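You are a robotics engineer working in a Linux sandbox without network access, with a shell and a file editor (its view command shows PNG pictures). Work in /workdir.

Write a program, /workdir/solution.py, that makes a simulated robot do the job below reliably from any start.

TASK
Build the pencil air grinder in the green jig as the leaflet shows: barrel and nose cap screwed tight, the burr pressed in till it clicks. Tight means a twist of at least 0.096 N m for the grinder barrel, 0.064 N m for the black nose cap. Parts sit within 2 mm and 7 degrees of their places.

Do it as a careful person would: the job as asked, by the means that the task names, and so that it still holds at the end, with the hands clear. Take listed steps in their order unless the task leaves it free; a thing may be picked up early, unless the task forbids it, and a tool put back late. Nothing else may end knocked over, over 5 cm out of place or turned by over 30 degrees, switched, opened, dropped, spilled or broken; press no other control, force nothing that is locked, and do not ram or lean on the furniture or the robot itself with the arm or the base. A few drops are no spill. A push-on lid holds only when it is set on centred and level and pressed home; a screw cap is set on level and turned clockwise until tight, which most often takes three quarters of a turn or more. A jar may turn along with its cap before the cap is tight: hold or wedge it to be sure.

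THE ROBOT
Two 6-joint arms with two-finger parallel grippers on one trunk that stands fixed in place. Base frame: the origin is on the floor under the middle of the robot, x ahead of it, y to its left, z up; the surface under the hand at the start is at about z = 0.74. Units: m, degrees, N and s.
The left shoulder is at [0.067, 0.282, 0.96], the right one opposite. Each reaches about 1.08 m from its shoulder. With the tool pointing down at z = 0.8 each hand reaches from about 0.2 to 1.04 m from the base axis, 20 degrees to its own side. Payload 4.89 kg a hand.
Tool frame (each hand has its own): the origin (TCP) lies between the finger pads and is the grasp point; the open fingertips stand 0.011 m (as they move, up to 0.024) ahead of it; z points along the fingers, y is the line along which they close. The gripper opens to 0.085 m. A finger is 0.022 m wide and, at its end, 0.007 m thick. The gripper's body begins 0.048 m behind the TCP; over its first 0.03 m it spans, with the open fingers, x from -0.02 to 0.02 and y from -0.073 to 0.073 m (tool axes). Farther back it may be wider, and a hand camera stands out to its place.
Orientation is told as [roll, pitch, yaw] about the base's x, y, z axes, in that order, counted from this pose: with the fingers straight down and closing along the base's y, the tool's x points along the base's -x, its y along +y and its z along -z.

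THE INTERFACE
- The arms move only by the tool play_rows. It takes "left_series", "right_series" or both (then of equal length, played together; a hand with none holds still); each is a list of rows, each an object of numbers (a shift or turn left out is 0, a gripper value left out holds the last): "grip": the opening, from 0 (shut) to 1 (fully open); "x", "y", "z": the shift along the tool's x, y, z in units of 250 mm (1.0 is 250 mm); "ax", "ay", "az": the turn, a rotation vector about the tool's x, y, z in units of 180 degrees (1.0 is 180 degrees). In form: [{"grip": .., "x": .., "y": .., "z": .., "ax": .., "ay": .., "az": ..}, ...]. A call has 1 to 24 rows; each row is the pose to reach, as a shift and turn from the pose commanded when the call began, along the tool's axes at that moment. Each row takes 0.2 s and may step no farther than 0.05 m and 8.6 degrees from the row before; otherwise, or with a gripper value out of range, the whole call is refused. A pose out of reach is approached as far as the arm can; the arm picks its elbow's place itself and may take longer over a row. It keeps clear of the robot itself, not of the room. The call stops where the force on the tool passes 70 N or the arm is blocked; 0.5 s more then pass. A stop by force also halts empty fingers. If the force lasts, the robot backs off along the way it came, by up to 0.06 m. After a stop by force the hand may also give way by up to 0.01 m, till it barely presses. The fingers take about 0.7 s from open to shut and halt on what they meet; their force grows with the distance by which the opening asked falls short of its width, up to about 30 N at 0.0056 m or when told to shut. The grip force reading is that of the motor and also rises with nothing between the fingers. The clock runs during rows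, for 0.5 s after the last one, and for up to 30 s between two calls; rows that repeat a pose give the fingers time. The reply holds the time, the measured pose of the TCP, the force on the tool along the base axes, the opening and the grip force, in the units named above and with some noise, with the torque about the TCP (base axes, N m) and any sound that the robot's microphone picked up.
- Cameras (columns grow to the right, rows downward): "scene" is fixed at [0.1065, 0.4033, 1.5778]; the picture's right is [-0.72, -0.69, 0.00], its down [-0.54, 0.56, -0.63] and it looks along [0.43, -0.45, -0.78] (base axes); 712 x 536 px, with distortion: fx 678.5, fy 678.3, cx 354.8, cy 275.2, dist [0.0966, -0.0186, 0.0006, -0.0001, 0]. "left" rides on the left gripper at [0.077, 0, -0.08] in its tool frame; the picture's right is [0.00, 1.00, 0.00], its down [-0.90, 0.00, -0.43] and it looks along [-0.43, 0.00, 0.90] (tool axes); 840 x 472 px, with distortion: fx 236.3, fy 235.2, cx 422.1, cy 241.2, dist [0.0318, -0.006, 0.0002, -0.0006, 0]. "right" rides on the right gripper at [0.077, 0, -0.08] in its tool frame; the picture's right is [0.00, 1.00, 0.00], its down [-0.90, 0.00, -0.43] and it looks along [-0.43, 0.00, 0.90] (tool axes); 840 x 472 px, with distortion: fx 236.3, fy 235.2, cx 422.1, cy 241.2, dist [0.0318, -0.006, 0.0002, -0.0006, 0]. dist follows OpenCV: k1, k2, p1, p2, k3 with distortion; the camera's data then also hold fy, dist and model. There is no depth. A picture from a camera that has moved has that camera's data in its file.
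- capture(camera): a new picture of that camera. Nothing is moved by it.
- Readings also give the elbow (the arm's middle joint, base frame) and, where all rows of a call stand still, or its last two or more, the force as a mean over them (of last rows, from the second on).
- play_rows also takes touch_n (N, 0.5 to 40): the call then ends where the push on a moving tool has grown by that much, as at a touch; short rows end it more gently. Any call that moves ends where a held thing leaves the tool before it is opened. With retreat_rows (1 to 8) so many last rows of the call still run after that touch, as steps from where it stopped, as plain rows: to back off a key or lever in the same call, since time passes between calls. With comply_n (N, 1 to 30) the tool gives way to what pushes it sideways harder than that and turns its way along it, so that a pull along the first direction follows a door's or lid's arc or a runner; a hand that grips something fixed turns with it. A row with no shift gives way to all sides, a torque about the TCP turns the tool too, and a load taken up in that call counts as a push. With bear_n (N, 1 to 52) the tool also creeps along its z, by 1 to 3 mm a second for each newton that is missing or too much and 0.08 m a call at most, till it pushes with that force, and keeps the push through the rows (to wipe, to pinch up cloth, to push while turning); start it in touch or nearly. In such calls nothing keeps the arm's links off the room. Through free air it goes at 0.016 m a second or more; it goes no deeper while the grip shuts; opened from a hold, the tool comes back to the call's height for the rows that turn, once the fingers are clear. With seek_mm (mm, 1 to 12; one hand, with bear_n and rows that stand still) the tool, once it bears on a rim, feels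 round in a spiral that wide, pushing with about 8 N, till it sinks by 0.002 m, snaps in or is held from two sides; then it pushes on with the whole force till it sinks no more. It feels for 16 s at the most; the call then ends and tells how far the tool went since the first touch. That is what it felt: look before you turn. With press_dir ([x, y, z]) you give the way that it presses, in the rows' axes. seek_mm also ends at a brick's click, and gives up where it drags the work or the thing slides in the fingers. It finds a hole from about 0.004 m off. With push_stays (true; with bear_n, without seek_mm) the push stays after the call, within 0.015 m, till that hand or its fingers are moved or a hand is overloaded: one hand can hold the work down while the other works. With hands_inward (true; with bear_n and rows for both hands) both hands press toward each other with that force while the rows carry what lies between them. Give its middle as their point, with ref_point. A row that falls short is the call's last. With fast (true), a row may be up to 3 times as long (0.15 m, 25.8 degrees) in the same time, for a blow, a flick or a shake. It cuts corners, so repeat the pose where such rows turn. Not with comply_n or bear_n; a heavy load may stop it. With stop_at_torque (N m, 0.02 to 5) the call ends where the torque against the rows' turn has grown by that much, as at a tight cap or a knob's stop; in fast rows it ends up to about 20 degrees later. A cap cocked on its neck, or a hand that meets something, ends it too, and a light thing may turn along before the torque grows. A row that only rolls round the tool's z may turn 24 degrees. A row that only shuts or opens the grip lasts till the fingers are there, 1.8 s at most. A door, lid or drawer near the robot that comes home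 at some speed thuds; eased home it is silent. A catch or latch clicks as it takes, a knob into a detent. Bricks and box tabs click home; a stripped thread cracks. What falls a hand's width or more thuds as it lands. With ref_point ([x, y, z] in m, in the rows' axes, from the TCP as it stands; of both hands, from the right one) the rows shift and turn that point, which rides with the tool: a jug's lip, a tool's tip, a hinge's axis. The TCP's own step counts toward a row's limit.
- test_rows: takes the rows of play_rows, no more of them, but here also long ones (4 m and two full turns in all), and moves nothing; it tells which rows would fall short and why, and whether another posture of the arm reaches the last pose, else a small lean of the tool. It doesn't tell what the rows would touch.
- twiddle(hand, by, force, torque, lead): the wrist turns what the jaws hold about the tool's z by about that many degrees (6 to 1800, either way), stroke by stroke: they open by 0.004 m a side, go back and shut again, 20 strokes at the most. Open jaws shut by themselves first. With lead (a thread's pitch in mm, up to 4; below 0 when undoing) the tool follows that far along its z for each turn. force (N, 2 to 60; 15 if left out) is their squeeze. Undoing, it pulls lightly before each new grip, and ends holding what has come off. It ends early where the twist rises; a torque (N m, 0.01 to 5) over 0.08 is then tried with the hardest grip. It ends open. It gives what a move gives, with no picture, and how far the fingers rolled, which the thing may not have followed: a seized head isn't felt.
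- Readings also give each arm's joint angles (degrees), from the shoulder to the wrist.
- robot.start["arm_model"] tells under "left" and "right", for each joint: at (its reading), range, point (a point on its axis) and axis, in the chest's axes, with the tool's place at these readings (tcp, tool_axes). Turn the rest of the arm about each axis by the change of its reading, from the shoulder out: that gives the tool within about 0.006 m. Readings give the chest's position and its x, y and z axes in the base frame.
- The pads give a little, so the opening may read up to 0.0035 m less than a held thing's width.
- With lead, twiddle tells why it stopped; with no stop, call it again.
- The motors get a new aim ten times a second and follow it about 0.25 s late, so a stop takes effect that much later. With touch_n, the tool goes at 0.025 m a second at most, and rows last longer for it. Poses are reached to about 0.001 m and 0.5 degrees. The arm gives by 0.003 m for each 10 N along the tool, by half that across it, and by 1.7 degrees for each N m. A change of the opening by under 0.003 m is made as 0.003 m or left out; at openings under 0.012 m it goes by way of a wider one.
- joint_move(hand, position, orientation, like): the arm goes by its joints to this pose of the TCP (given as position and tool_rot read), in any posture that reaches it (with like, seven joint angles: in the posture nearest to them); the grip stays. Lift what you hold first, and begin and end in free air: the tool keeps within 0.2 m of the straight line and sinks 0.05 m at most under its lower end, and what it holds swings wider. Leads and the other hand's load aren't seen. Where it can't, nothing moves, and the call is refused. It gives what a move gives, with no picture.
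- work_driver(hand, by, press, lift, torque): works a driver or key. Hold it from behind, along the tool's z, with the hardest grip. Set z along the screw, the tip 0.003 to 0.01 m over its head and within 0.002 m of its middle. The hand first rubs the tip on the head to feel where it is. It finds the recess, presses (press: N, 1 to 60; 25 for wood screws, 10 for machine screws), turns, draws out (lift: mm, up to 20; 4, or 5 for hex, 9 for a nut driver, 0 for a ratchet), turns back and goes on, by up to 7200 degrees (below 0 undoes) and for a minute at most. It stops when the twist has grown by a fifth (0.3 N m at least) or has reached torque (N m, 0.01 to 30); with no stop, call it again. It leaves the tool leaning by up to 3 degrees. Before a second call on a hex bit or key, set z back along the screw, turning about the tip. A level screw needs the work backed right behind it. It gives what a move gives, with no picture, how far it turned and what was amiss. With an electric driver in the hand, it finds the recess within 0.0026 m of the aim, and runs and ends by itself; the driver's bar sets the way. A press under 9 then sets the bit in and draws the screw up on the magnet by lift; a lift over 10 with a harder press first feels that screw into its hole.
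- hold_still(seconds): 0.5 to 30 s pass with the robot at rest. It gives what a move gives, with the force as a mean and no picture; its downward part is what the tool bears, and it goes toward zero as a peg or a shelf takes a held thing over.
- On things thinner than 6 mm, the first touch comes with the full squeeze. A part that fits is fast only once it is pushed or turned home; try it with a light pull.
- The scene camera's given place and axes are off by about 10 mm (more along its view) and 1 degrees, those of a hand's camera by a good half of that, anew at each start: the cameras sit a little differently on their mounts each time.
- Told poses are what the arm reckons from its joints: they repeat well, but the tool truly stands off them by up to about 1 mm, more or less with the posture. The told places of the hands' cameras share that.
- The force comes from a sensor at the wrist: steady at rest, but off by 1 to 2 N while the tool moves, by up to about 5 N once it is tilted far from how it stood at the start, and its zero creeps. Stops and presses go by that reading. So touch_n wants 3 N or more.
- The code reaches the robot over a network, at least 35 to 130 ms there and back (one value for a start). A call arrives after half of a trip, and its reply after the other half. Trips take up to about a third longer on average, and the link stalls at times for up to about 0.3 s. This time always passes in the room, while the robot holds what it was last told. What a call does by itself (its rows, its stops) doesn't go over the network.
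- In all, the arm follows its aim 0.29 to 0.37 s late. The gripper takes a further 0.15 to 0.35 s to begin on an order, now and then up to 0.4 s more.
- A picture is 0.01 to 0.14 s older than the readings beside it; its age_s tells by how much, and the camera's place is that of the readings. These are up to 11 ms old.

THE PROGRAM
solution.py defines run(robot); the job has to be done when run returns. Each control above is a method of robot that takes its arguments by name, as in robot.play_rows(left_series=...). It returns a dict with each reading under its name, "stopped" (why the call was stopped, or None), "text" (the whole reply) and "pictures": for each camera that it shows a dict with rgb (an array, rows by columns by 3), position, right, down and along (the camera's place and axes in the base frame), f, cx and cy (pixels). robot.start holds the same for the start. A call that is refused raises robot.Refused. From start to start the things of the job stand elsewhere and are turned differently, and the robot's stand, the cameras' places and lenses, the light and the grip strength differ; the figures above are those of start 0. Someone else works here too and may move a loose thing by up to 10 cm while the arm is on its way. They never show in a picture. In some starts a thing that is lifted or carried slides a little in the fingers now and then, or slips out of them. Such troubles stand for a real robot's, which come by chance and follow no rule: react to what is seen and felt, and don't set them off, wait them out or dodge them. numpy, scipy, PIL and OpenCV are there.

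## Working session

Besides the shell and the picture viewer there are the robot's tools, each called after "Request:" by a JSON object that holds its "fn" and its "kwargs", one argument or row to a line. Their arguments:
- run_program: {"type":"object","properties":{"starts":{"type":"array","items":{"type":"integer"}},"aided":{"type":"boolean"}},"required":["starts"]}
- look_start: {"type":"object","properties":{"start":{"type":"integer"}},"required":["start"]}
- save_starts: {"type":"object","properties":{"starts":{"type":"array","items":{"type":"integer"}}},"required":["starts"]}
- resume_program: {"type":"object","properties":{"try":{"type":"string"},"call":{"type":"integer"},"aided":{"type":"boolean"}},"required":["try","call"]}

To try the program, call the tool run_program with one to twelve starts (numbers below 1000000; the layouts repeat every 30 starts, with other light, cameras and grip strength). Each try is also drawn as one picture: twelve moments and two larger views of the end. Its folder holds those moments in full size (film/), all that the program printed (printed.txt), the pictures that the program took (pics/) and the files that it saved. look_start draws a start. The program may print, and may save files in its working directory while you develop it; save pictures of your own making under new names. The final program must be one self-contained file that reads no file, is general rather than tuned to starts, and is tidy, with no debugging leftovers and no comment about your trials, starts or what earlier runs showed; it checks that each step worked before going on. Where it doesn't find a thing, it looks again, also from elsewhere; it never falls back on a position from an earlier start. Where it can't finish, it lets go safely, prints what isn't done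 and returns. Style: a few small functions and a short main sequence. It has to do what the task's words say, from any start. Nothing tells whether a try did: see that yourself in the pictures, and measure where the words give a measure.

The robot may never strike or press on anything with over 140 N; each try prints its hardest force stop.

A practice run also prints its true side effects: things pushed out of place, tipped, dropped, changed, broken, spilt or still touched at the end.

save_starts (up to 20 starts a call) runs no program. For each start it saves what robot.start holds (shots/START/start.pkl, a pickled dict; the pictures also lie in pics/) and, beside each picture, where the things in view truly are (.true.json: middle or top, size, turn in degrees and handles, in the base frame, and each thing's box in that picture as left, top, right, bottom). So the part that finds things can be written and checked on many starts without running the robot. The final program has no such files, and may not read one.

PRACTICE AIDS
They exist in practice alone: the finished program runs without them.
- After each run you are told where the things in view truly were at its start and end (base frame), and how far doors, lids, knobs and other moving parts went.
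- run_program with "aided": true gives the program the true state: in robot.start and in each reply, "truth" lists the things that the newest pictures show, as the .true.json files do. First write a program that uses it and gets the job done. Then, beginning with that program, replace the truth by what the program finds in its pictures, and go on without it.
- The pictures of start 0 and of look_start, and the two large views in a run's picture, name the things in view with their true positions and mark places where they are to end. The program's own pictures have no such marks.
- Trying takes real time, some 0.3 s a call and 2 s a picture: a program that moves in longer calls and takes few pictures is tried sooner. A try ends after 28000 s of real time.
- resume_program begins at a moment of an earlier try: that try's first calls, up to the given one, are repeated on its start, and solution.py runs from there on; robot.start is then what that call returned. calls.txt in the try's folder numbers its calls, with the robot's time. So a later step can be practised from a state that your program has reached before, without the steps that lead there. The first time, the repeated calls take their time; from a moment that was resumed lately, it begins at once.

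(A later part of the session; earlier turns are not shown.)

```bash
cd /workdir && wc -l src/*.py && cat src/h_handle.py
```

```text
   15 src/a_head.py
   82 src/b_geom.py
  130 src/c_parts.py
  166 src/d_view.py
  136 src/e_hand.py
   87 src/f_bench.py
  202 src/g_find.py
  287 src/h_handle.py
 1105 total


# ---------------------------------------------------------------- taking and setting down

def grasps(part):
    """Ways to take a part as it rests, best first: poses of the hand in the part's frame."""
    _, _, level, yaw, tilt = part.rest
    if tilt == 0:
        for aside, turn in product((0, 4, -4, 7, -7), YAWS):
            yield shift(z=part.hold) @ yawed(turn) @ shift(aside)
        return
    middle = apply(part.pose, np.mean(part.handle[:2]) * UP)
    room = middle[2] - level - 0.7
    ways = [(turn, -28) for turn in YAWS if tilt == 180]    # leaning back leaves the most room to turn it
    ways += [(180, -28), (180, -20)] * (part.can_stand and tilt > 60)
    ways += [(turn + flip, 0) for turn in YAWS[:13] for flip in (180, 0)]
    for (turn, pitch), depth, slide in product(ways, (4, 2), (0, 5, -5)):
        sin, _, cos = abs(pitched(pitch)[:3, 2])
        aside = slide + (max(0, 11 - (room - depth * cos) / sin) if pitch else 0)    # a pad's corner dips
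        if abs(aside) < 8:
            yield inv(part.pose) @ frame(middle) @ yawed(yaw + turn) @ pitched(pitch) @ shift(aside, 0, -min(depth, room))


def choose_grasp(bench, part):
    """The first grasp that has room, else the least cramped one, and the opening for it."""
    hand, heights, cramped = bench.hand, bench.heights([part]), []
    for grasp in grasps(part):
        pose, points = part.pose @ grasp, apply(inv(grasp), part.surface)
        if not hand.posture(at_height(pose, 130))[2]:
            continue
        width = 2 * abs(points[(points[:, 2] > 1) & (abs(points[:, 0]) < 12), 1]).max()
        for opening in width + 14, width + 7:
            swept = np.vstack([hand.shape(pose, opening), hand.shape(pose, width)])
            overlap = (heights[cells(swept)] - swept[:, 2]).clip(0).sum()
            if overlap == 0:
                return grasp, opening
            cramped.append((overlap, grasp, opening))
    if not cramped:
        raise Trouble(f"the {part.name} is out of reach")
    dbg('CRAMPED', min(way[0] for way in cramped))
    return min(cramped, key=lambda way: way[0])[1:]


def take(bench, part):
    """Finds a part and takes hold of it; False if that did not work out."""
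    top_view = locate(bench, part)
    hand = bench.hand
    grasp, opening = choose_grasp(bench, part)
    above = at_height(part.pose @ grasp, apply(part.pose, part.surface)[:, 2].max() + 16)
    bench.travel(above, opening)
    hand.move(above, step=25)
    view = hand.look()
    rest, quality = refine([view], part, part.rest)
    dbg('pre', rest - part.rest, quality)
    if quality < 0.35:
        return False
    part.rest = refine([top_view, view], part, part.rest)[0]
    dbg_truth(hand, part, part.pose)
    pose = part.pose @ grasp
    hand.move(at_height(pose, above[2, 3] - 6))
    if not hand.lower(pose[2, 3], 2.5):
        hand.lift(0.5)
    if hand.pose[2, 3] < pose[2, 3] + 2.5:
        hand.grip(0)
    if not 2 < hand.width < opening - 3:
        dbg('MISSED')
        let_go(hand, opening)
        return False
    x, _, z = (inv(hand.pose) @ pose)[:3, 3]
    hand.load, hand.held, part.post = part, shift(x, 0, z) @ inv(grasp), None
    dbg('held', x, z, hand.width)
    return True


def let_go(hand, opening=None):
    hand.grip(opening or hand.width + 10)
    hand.lift(30)


def put_down(bench):
    """Sets the held part on a free spot of the table, as near to upright as the hand can turn it."""
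    hand, part = bench.hand, bench.hand.load
    heights = bench.heights([part])
    room = ndimage.distance_transform_edt(heights == 0, CELL)
    merit = (4 * np.minimum(room, 60) - norm(GRID - (-110, 30 * hand.side, 0), axis=2))[::15, ::15]
    spots = GRID[::15, ::15].reshape(-1, 3)[np.argsort(-merit, axis=None)[:12]]
    tilt = np.degrees(np.arctan2(hand.held[0, 2], hand.held[2, 2]))
    pitches = [pitch for pitch in (-tilt, -tilt - 90) if -30 < pitch < 76 and abs(hand.held[1, 2]) < 0.1] + [0]
    yaws = sorted(YAWS, key=lambda yaw: abs(abs(yaw) - 75 * (abs(tilt) > 30)))
    for pitch, spot, yaw in product(pitches, spots, yaws):
        pose = frame(spot) @ yawed(yaw) @ pitched(pitch)
        pose = shift(z=-apply(pose @ hand.held, part.surface)[:, 2].min()) @ pose
        if clearance(hand.shape(pose, hand.width + 12), heights) > -6 and bench.can_reach(pose):
            break
    dbg('put down', spot, yaw, pitch)
    bench.travel(pose)
    hand.move(shift(z=16) @ pose, step=25)
    hand.lower(pose[2, 3] - 8, force=3)
    middle = apply(hand.pose @ hand.held, part.length / 2 * UP)
    let_go(hand)
    return middle * (1, 1, 0)


def set_aside(bench):
    """Puts the held part down and sees how it has come to rest."""
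    part = bench.hand.load
    place, part.rest = put_down(bench), None
    if not examine(bench, part, place):
        search(bench, part, place[:2])


# ---------------------------------------------------------------- fitting

def work_axis(bench):
    """Where the top of the work stands, as the hand at work sees it."""
    built = [part for part in bench.parts if part.home]
    if not built:
        return np.zeros(2)
    top = max(built, key=lambda part: part.seat + part.length)
    height = SOCKET_FLOOR + top.seat + top.length - 0.6
    rims = np.vstack([circle(radius, height) for radius in (top.sections[-1][2], top.bores[1])])
    for place in (0, 0), (-25, 0), (0, 25):
        view = bench.look_down(place, height)
        fits = [fit([view], lambda _: rims, lambda v, _: shift(*v), [2, 2], (2, 1.5, 1.5), [shift(x, y)])
                for x, y in product(np.arange(-2, 2.1, 0.8), repeat=2)]
        axis, quality = max(fits, key=lambda result: result[1])
        dbg('axis', axis, quality)
        dbg_truth(bench.hand, top, shift(*axis, SOCKET_FLOOR + top.seat))
        if quality > 0.4:
            return axis
    raise Trouble(f"the {top.name} is no longer in its place")


def foot_height(hand):
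    """How high the held part's foot is over the socket's floor."""
    return (hand.pose @ hand.held)[2, 3] - SOCKET_FLOOR


def bring_over(bench, axis, before):
    """Carries the held part to just above the work, allowing for any slide since the picture `before`."""
    hand, part = bench.hand, bench.hand.load
    heights = bench.heights([other for other in bench.parts if other.home or other is part])
    straight = yaw_of(inv(hand.held))
    poses = [shift(*axis, SOCKET_FLOOR + part.seat) @ yawed(yaw - straight) @ inv(hand.held) for yaw in YAWS]
    rise = shift(z=part.entry - part.seat + 4)
    roomy = (rise @ pose for pose in poses if clearance(hand.shape(pose, 40), heights) > 0)
    above = next(filter(bench.can_reach, roomy), None)
    if above is None:
        raise Trouble(f"there is no room to bring the {part.name} to the jig")
    bench.travel(shift(z=12) @ above)
    slide = slide_between(before, hand.look(), part, hand.held)
    if slide: dbg('SLIDE', slide)
    hand.held = hand.held @ shift(z=slide)
    dbg_truth(hand, part, hand.pose @ hand.held)
    hand.move(shift(z=-slide) @ above, step=10)
    miss = axis - (hand.pose @ hand.held)[:2, 3]
    hand.play([shift(*0.6 * miss) @ hand.aim])


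def sink(hand):
    """Lowers the held part until it touches; returns how much higher it is than it should get."""
    part, floor = hand.load, hand.pose[2, 3] - foot_height(hand)
    stop = part.seat + part.stroke
    for z, step in (part.entry - 2, 0.6), (stop + 3, 2), (stop - 4, 1):
        if hand.aim[2, 3] > floor + z and not hand.lower(floor + z, step, 3):
            break
    dbg('stopped at', round(foot_height(hand), 1))
    return foot_height(hand) - stop


def coax(hand, turns):
    """Turns the held part about its axis under a light push; True once it sinks."""
    caught_at = foot_height(hand)
    for turn in turns:
        axis = frame((hand.aim @ hand.held)[:3, 3])
        hand.bear([axis @ yawed(angle) @ inv(axis) @ hand.aim for angle in np.linspace(0, turn, 7)], 5)
        dbg('coaxed', round(foot_height(hand), 1))
        if foot_height(hand) < caught_at - 2.5:
            return True
    return False


def insert(bench):
    """Lowers the held part into or over the work, shifting it where it catches; True once it is down."""
    hand, part, start = bench.hand, bench.hand.load, bench.hand.aim
    hexagonal = part is bench.parts[0]
    slack = 8 if hexagonal else 2.2    # a hexagon that is half way in slides down when it is let go
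    shifts = [radius * yawed(yaw_of(start) + angle)[:3, 0]
              for radius, step in [(0, 360), (0.9, 60), (1.8, 45)] + [(2.8, 30)] * (tilt_of(start) > 10)
              for angle in sorted(range(0, 360, step), key=lambda angle: angle % 180)]
    for way in shifts:
        if way.any():
            hand.lift(2.5)
            hand.play(between(hand.aim, at_height(frame(way) @ start, hand.aim[2, 3]), 1))
        short = sink(hand)
        entered = hexagonal or foot_height(hand) < part.entry - 2
        if short > slack and entered and coax(hand, [14] * 5 if hexagonal else [8]):
            short = sink(hand)
        if short < slack:
            break
    if -3.5 < short < slack:
        return True
    hand.lift(start[2, 3] - hand.pose[2, 3])
    return False


def screw_tight(bench, part):
    """Takes the part squarely and screws it down; a thread that is tight too soon is undone and begun anew."""
    hand, rolled = bench.hand, 0
    pose = shift(z=part.stroke + part.hold) @ part.pose
    hand.move(pose, step=5)
    hand.grip(0)
    hand.bear([hand.aim] * 5, 5)
    for _ in range(6):
        rolled += hand.twiddle(1500, part.twist)
        dbg('twiddle', rolled)
        if "rose to the torque" in hand.reply["text"]:
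            if rolled > 250 * part.stroke:
                return hand.lift(30)
            rolled = 0 * hand.twiddle(-rolled - 200, 2 * part.twist)
    raise Trouble(f"the {part.name} does not get tight")


def press_home(bench, part):
    """Presses on the top of the part with a fingertip until it snaps in."""
    hand = bench.hand
    hand.lift(30)
    top = shift(y=3.5, z=part.length) @ part.pose
    bench.travel(top, 0)
    hand.move(shift(z=6) @ top, step=10)
    hand.lower(top[2, 3] - 3, 0.6, 3)
    for force in 12, 20, 28, 38:
        hand.bear([hand.aim] * 10, force)
        dbg('press', hand.pose[2, 3] - top[2, 3])
        if "snap" in hand.reply["text"] or "click" in hand.reply["text"]:
            return hand.lift(30)
    hand.lift(30)
    raise Trouble(f"the {part.name} was not heard to click")


def try_fitting(bench, part):
    """One go at putting a part on the work; False if it was not got hold of or had to be set aside."""
    hand = bench.hand_for(part.rest)
    needs_turning = part.rest[4] and part.can_stand
    axis = None if needs_turning else work_axis(bench)
    if not take(bench, part):
        return False
    hand = bench.hand
    before = hand.look()
    hand.lift(15)
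    if axis is not None and not (part.rest[4] and part.can_stand) and abs(hand.held[1, 2]) < 0.1:
        bring_over(bench, axis, before)
        if insert(bench):
            hand.grip(hand.width + 10)
            part.rest = np.r_[axis, SOCKET_FLOOR + part.seat, 0, 0]
            return True
    set_aside(bench)
    return False


def fit_part(bench, part):
    dbg('=====', part.name)
    for _ in range(10):
        try:
            if try_fitting(bench, part):
                break
        except Dropped:
            dbg('DROPPED')
            bench.hand.grip(30)
            search(bench, part, bench.hand.pose[:2, 3])
    else:
        raise Trouble(f"the {part.name} would not go in")
    if part.twist:
        screw_tight(bench, part)
    elif part.stroke:
        press_home(bench, part)
    else:
        bench.hand.lift(30)
    part.home = True


def run(robot):
    bench = Bench(robot)
    survey(bench)
    for part in bench.parts:
        fit_part(bench, part)
    bench.park(bench.hand)
```

```bash
cd /workdir && cat src/a_head.py src/b_geom.py src/c_parts.py src/e_hand.py
```

```text
"""Builds the pencil air grinder in the green jig, part by part, as the leaflet shows.

Lengths are in mm and angles in degrees; poses are 4 x 4 matrices. A part's frame has its origin in
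the middle of its foot and z up its axis. A hand's frame has its origin between the shut fingertips,
z up the fingers and y along the line of closing.
"""
from dataclasses import dataclass
from functools import cached_property
from itertools import product

import cv2
import numpy as np
from scipy import ndimage
from scipy.spatial.transform import Rotation


# ---------------------------------------------------------------- geometry

inv, norm = np.linalg.inv, np.linalg.norm
UP = np.array([0.0, 0.0, 1.0])


def frame(place=(0, 0, 0), turn=(0, 0, 0)):
    pose = np.eye(4)
    pose[:3, :3] = Rotation.from_rotvec(np.array(turn, float), degrees=True).as_matrix()
    pose[:3, 3] = place
    return pose


def shift(x=0.0, y=0.0, z=0.0):
    return frame((x, y, z))


def yawed(angle):
    return frame(turn=(0, 0, angle))


def pitched(angle):
    return frame(turn=(0, angle, 0))


def apply(pose, points):
    return np.asarray(points) @ pose[:3, :3].T + pose[:3, 3]


def turn_of(pose):
    return Rotation.from_matrix(pose[:3, :3]).as_rotvec(degrees=True)


def yaw_of(pose):
    return np.degrees(np.arctan2(-pose[0, 1], pose[1, 1]))


def tilt_of(pose):
    return np.degrees(np.arccos(np.clip(pose[2, 2], -1, 1)))


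def wrapped(angle, period=360):
    return (angle + period / 2) % period - period / 2


def at_height(pose, z):
    return shift(z=z - pose[2, 3]) @ pose


def between(start, goal, step):
    """Poses on the straight way from start to goal, at most `step` and 8 degrees apart."""
    way, turn = goal[:3, 3] - start[:3, 3], turn_of(inv(start) @ goal)
    count = int(max(1, np.ceil(norm(way) / step), np.ceil(norm(turn) / 8)))
    return [frame(way * k) @ start @ frame(turn=turn * k) for k in np.linspace(0, 1, count + 1)[1:]]


def circle(radius, z, x=0.0, y=0.0):
    """Edge samples, each a point and its tangent, round a level circle."""
    angle = np.linspace(0, 2 * np.pi, int(12 + 3 * radius), endpoint=False)
    cos, sin = np.cos(angle), np.sin(angle)
    return np.c_[x + radius * cos, y + radius * sin, z + 0 * cos, -sin, cos, 0 * cos]


def line(start, end, spacing=2.0):
    way = np.subtract(end, start)
    count = max(2, int(norm(way) / spacing))
    along = np.linspace(0, 1, count + 2)[1:-1, None]
    return np.c_[start + along * way, np.tile(way / norm(way), (count, 1))]


def hexagon(half_width):
    angle = np.radians(np.arange(6) * 60)
    return np.c_[np.cos(angle), np.sin(angle)] * half_width / np.cos(np.pi / 6)


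def rectangle(half_x, half_y):
    return np.array([(1, 1), (-1, 1), (-1, -1), (1, -1)]) * (half_x, half_y)


def polygon(corners, z, spacing):
    return np.vstack([line((*a, z), (*b, z), spacing) for a, b in zip(corners, np.roll(corners, -1, 0))])

# ---------------------------------------------------------------- the things of the job

JIG_PLATE, SOCKET_FLOOR, JIG_TOP, BOARD_TOP = 8, 16, 30, 12    # heights over the table
POST_SHOULDER, POST_TOP = 21, 24
LEVELS = 0, JIG_PLATE, BOARD_TOP, POST_SHOULDER, POST_TOP, JIG_TOP
JIG_SIZE, JIG_BOSS, BOARD_SIZE = (37.3, 54.5), 21, (55, 80)    # half widths
LABEL = polygon(rectangle(5.25, 26.15) - (28.7, 0), JIG_PLATE + 0.3, 1)


@dataclass(eq=False)
class Part:
    name: str
    colour: str
    sections: list       # cylinders from the foot up: (lower end, upper end, radius)
    bores: tuple         # radius of the hole at the foot and at the top
    hold: float          # height of the fingertips over the foot while it is held
    entry: float         # height of the foot over the socket's floor as it meets the work
    seat: float          # and when it is home
    post: tuple = None   # its board and the place of its foot on that
    stroke: float = 0.0  # the last of its way, which it is screwed or pressed
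    twist: float = 0.0   # N m to screw it tight with
    rest: tuple = None   # where it is: x and y of its middle, height of its lowest point, yaw, tilt
    home: bool = False

    @property
    def length(self):
        return self.sections[-1][1]

    @property
    def handle(self):
        """The section by which it is held."""
        return next(section for section in self.sections if section[1] > self.hold + 2)

    @property
    def can_stand(self):
        return self.sections[0][2] > 3

    @cached_property
    def surface(self):
        return np.vstack([circle(radius, z)[:, :3] for low, high, radius in self.sections
                          for z in np.linspace(low, high, 2 + int(high - low) // 3)])

    def resting(self, x, y, level, yaw, tilt):
        pose = shift(x, y) @ yawed(yaw) @ pitched(tilt) @ shift(z=-self.length / 2)
        return shift(z=level - apply(pose, self.surface)[:, 2].min()) @ pose

    @property
    def pose(self):
        return self.resting(*self.rest)

    def outline(self, eye):
        """The edges that show from a place given in the part's frame."""
        chamfer = 0.6
        edges = [circle(bore, z) for bore, z, shows in
                 zip(self.bores, (chamfer, self.length - chamfer), (eye[2] < 0, eye[2] > self.length))
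                 if bore and shows]
        sections = np.array(self.sections, float)
        sections[:, :2] = sections[:, :2].clip(chamfer, self.length - chamfer)
        bearing, distance = np.arctan2(eye[1], eye[0]), np.hypot(*eye[:2])
        for low, high, radius in sections:
            edges += [circle(radius, low), circle(radius, high)]
            if distance > radius and (high - low) * distance > 2 * norm(eye):
                for angle in bearing + np.arccos(radius / distance) * np.array([-1, 1]):
                    x, y = radius * np.cos(angle), radius * np.sin(angle)
                    edges.append(line((x, y, low), (x, y, high), 1.5 * norm(eye) / distance))
        edges = np.vstack(edges)
        return edges[~hidden(edges[:, :3], eye, sections)]


class Burr(Part):
    def outline(self, eye):
        """Its head is a smooth egg, of which only the silhouette shows."""
        low, high, radius = self.sections[-1]
        middle, size = (low + high) / 2 * UP, np.array([radius, radius, (high - low) / 2])
        seen_from = (eye - middle) / size
        depth = 1 / norm(seen_from)
        facing = Rotation.align_vectors([seen_from], [UP])[0]
        ring = circle(6, 0) / 6 * np.sqrt(1 - depth ** 2)
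        egg = np.c_[middle + facing.apply(ring[:, :3] + depth * UP) * size, facing.apply(ring[:, 3:]) * size]
        shank = super().outline(eye)
        return np.vstack([egg, shank[(shank[:, 2] < low) & (shank[:, 2] > 10 * bool(self.post))]])


def hidden(points, eye, sections):
    """Which points a stack of cylinders hides from the eye."""
    ray = eye - points
    nearest = -(points[:, :2] * ray[:, :2]).sum(1) / ((ray[:, :2] ** 2).sum(1) + 1e-9)
    covered = np.zeros(len(points), bool)
    for low, high, radius in sections:
        enter, leave = np.sort([(z - points[:, 2]) / (ray[:, 2] + 1e-9) for z in (low + 0.01, high - 0.01)], 0)
        closest = points[:, :2] + np.clip(nearest, np.maximum(enter, 0), leave)[:, None] * ray[:, :2]
        covered |= (leave > 0) & (norm(closest, axis=1) < radius - 0.01)
    return covered


def leaflet_parts():
    """The parts in the order of the leaflet."""
    return [
        Part("inlet stem", "grey", [(0, 26, 9), (26, 29.4, 10.5), (29.4, 58, 7.6), (58, 64, 7.2)], (0, 4.5), 42, 14, 0),
        Part("first seal", "green", [(0, 4, 10.5)], (8.1, 8.1), 0.6, 64, 29, ("left", (-30, 55, 21))),
        Part("throttle sleeve", "grey", [(0, 20, 10.8)], (8.1, 8.1), 4, 64, 33, ("left", (30, 0, 21))),
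        Part("second seal", "green", [(0, 4, 10.5)], (8.1, 8.1), 0.6, 64, 53, ("left", (-30, -55, 21))),
        Part("red end plate", "red", [(0, 5, 4), (5, 14, 7.8)], (0, 2.7), 6, 64, 59),
        Part("rotor", "grey", [(0, 6, 2.3), (6, 33.7, 5.2), (33.7, 76, 3.4)], (0, 1.9), 48, 73, 67,
             ("left", (30, -55, 15))),
        Part("brass liner", "brass", [(0, 28, 7.8)], (5.8, 5.8), 8, 143, 73, ("left", (30, 55, 21))),
        Part("bearing", "grey", [(0, 8, 7.8)], (3.8, 3.8), 1.2, 143, 101, ("right", (-30, 55, 21))),
        Part("silencer", "grey", [(0, 14, 7.8)], (3.8, 3.8), 2, 143, 109, ("right", (30, 55, 21))),
        Part("barrel", "grey", [(0, 62, 10), (62, 65, 10), (65, 73, 10)], (8.1, 8.1), 48, 143, 57.5,
             ("right", (30, -55, 21)), 4, 0.16),
        Part("nose cap", "grey", [(0, 6, 7.5), (6, 16, 10.1)], (3.8, 3.8), 7.5, 143, 125,
             ("right", (-30, -55, 21)), 2.5, 0.12),
        Burr("burr", "brass", [(0, 25.5, 1.5), (25.5, 40, 3)], (0, 0), 25, 143, 133,
             ("right", (-30, 0, 12)), 1.5),
    ]


def jig_outline(eye):
    edges = np.vstack([polygon(rectangle(*JIG_SIZE), JIG_PLATE, 4), LABEL])
    edges = edges[~hidden(edges[:, :3], eye, [(JIG_PLATE, JIG_TOP, JIG_BOSS)])]
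    return np.vstack([edges, polygon(hexagon(9), JIG_TOP - 1, 2)])


def slab(size, top):
    return np.mgrid[-size[0]:size[0], -size[1]:size[1], top:top + 1].reshape(3, -1).T


def board_outline(eye):
    return polygon(rectangle(*BOARD_SIZE), BOARD_TOP, 4)

# ---------------------------------------------------------------- the hands

TOOL = shift(z=24) @ pitched(180)    # the robot's tool frame in the hand's frame
WRIST, WRIST_LINK, ARM_OFFSET, ARM_LENGTH = 266, 100, 134, 800
ARM_GIVE = 0.35    # mm for each newton


class Trouble(Exception):
    """Something that keeps the job from being finished."""


class Dropped(Trouble):
    """The part has left the fingers."""


class Hand:
    def __init__(self, robot, name):
        self.robot, self.name, self.side = robot, name, 1 if name == "left" else -1
        self.origin, self.mount = np.array([620.0, 0, 740]), CAMERA    # both are measured at the jig
        self.load = self.held = None    # the part in the fingers and its pose there
        self.read(robot.start)
        self.lose_aim()

    def read(self, reply):
        self.reply = reply
        turn = Rotation.from_euler("xyz", reply[self.name + "_tool_rot"], degrees=True).as_rotvec(degrees=True)
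        place = 1000 * np.array(reply[self.name + "_position"]) - self.origin
        self.pose = frame(place, turn) @ shift(z=-TOOL[2, 3])
        self.width = 1000 * reply[self.name + "_grip_width"]
        self.joints = reply[self.name + "_joint angles"]

    def move_origin(self, way):
        self.origin = self.origin + way
        self.pose, self.aim = inv(frame(way)) @ self.pose, inv(frame(way)) @ self.aim

    def lose_aim(self):
        """Rows count from the commanded pose. Where that is not known, the readings must tell it."""
        self.aim, self.readings = self.pose, 1

    def posture(self, pose):
        """For a pose of the hand: the arm's heading, the places of its wrist joints, and whether it reaches."""
        base = 1000 * np.add(self.reply["chest position"], self.robot.start["arm_model"][self.name]["point"][0])
        wrist = apply(pose, WRIST * UP)
        x, y, _ = wrist + self.origin - base
        heading = np.degrees(np.arctan2(y, x) + self.side * np.arcsin(min(ARM_OFFSET / np.hypot(x, y), 1)))
        across = yawed(heading)[:3, 1]
        outward = np.cross(across, pose[:3, 2])
        unfolded = norm(outward) > 0.3
        outward /= norm(outward) + 1e-9
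        joint = wrist - WRIST_LINK * outward
        forearm = joint + self.side * ARM_OFFSET * across
        reaches = 250 < norm(forearm + self.origin - base) < ARM_LENGTH and outward @ pose[:3, 0] > -0.97
        return heading, np.array([wrist, joint, forearm]), reaches and unfolded

    def shape(self, pose, opening):
        """Points on the fingers, the gripper, the camera and the wrist, the upper ones with room to spare."""
        gap = opening / 2
        profile = np.array([(11, gap, 0), (11, gap + 7.5, 0), (11, gap + 9, 18), (12, gap + 16, 23),
                            (16, gap + 33, 45), (23, 72, 80)])
        finger = np.linspace(profile[:-1], profile[1:], 6).reshape(-1, 3)
        fingers = [finger * (x, y, 1) for x in np.linspace(-1, 1, 9) for y in (-1, 1)]
        body = [circle(radius, z)[::2, :3] for radius, z in [(12, 72), (24, 82), (34, 105), (46, 112), (57, 118), (57, 170)]]
        camera = apply(CAMERA, np.mgrid[-24:25:8, -24:25:8, -30:11:10].reshape(3, -1).T)
        joints = [circle(radius, z)[::3, :3] + joint for joint in self.posture(pose)[1]
                  for radius, z in [(15, -70), (35, -65), (55, -45), (70, 0)]]
        return np.vstack([apply(pose, np.vstack(fingers + body + [camera]))] + joints)

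    def rows(self, poses, opening=None):
        grip = {} if opening is None else {"grip": float(np.clip(opening / 85, 0, 1))}
        steps = [inv(self.aim @ TOOL) @ pose @ TOOL for pose in poses]
        values = [np.r_[step[:3, 3] / 250, turn_of(step) / 180].tolist() for step in steps]
        return {self.name + "_series": [dict(zip(("x", "y", "z", "ax", "ay", "az"), row), **grip) for row in values]}

    def play(self, poses, opening=None, **options):
        """Goes through the poses; False if the robot stopped on the way."""
        for first in range(0, len(poses), 24):
            chunk = poses[first:first + 24]
            self.read(self.robot.play_rows(**self.rows(chunk, opening), **options))
            self.aim = chunk[-1]
            if self.load and (self.width < 2 or "left the tool" in self.reply["text"]):
                self.lose_aim()
                raise Dropped(f"the {self.load.name} slipped out")
            if self.reply["stopped"] or "out of reach" in self.reply["text"]:
                return False
        return True

    def move(self, *goals, step=40, opening=None):
        """Goes through free air."""
        poses = [self.aim]
        for goal in goals:
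            poses += between(poses[-1], goal, step)
        if not self.play(poses[1:] + poses[-1:], opening):
            self.lose_aim()
            raise Trouble(f"the {self.name} arm was held up: {self.reply['stopped'] or 'out of reach'}")
        self.readings = min(self.readings + 1, 10)
        error = inv(self.aim) @ self.pose
        self.aim = self.aim @ frame(error[:3, 3] / self.readings, turn_of(error) / self.readings)

    def lower(self, z, step=1.0, force=4):
        """Goes straight down to a height; False if it touched something before."""
        if self.play(between(self.aim, at_height(self.aim, z), step), touch_n=force):
            return True
        self.aim = at_height(self.aim, self.pose[2, 3])
        return False

    def lift(self, rise):
        goal = self.pose[2, 3] + rise
        for _ in range(3):
            self.play(between(self.aim, at_height(self.aim, goal), 6))
            if abs(self.pose[2, 3] - goal) < 1.2:
                break
            self.aim, self.readings = at_height(self.aim, self.pose[2, 3]), 1

    def bear(self, poses, force):
        """Goes through the poses while pressing down."""
        self.play(poses, bear_n=force, press_dir=(-self.aim @ TOOL)[2, :3].tolist())
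        self.aim, self.readings = at_height(self.aim, self.pose[2, 3] - ARM_GIVE * force), 1

    def twiddle(self, angle, torque):
        """Screws what is between the fingers down or up; returns how far they rolled."""
        self.read(self.robot.twiddle(hand=self.name, by=angle, force=20, torque=torque, lead=0.9 * np.sign(angle)))
        self.lose_aim()
        return self.reply["fingers rolled"]

    def grip(self, opening):
        self.load = None
        self.play([self.aim], opening)

    def look(self):
        picture = self.robot.capture(camera=self.name)["pictures"][self.name]
        axes = Rotation.from_matrix(np.array([picture[key] for key in ("right", "down", "along")]).T)
        pose = frame(turn=axes.as_rotvec(degrees=True)) @ inv(CAMERA)
        pose[:3, 3] = self.pose[:3, 3]
        return View(picture, pose, self.mount)
```

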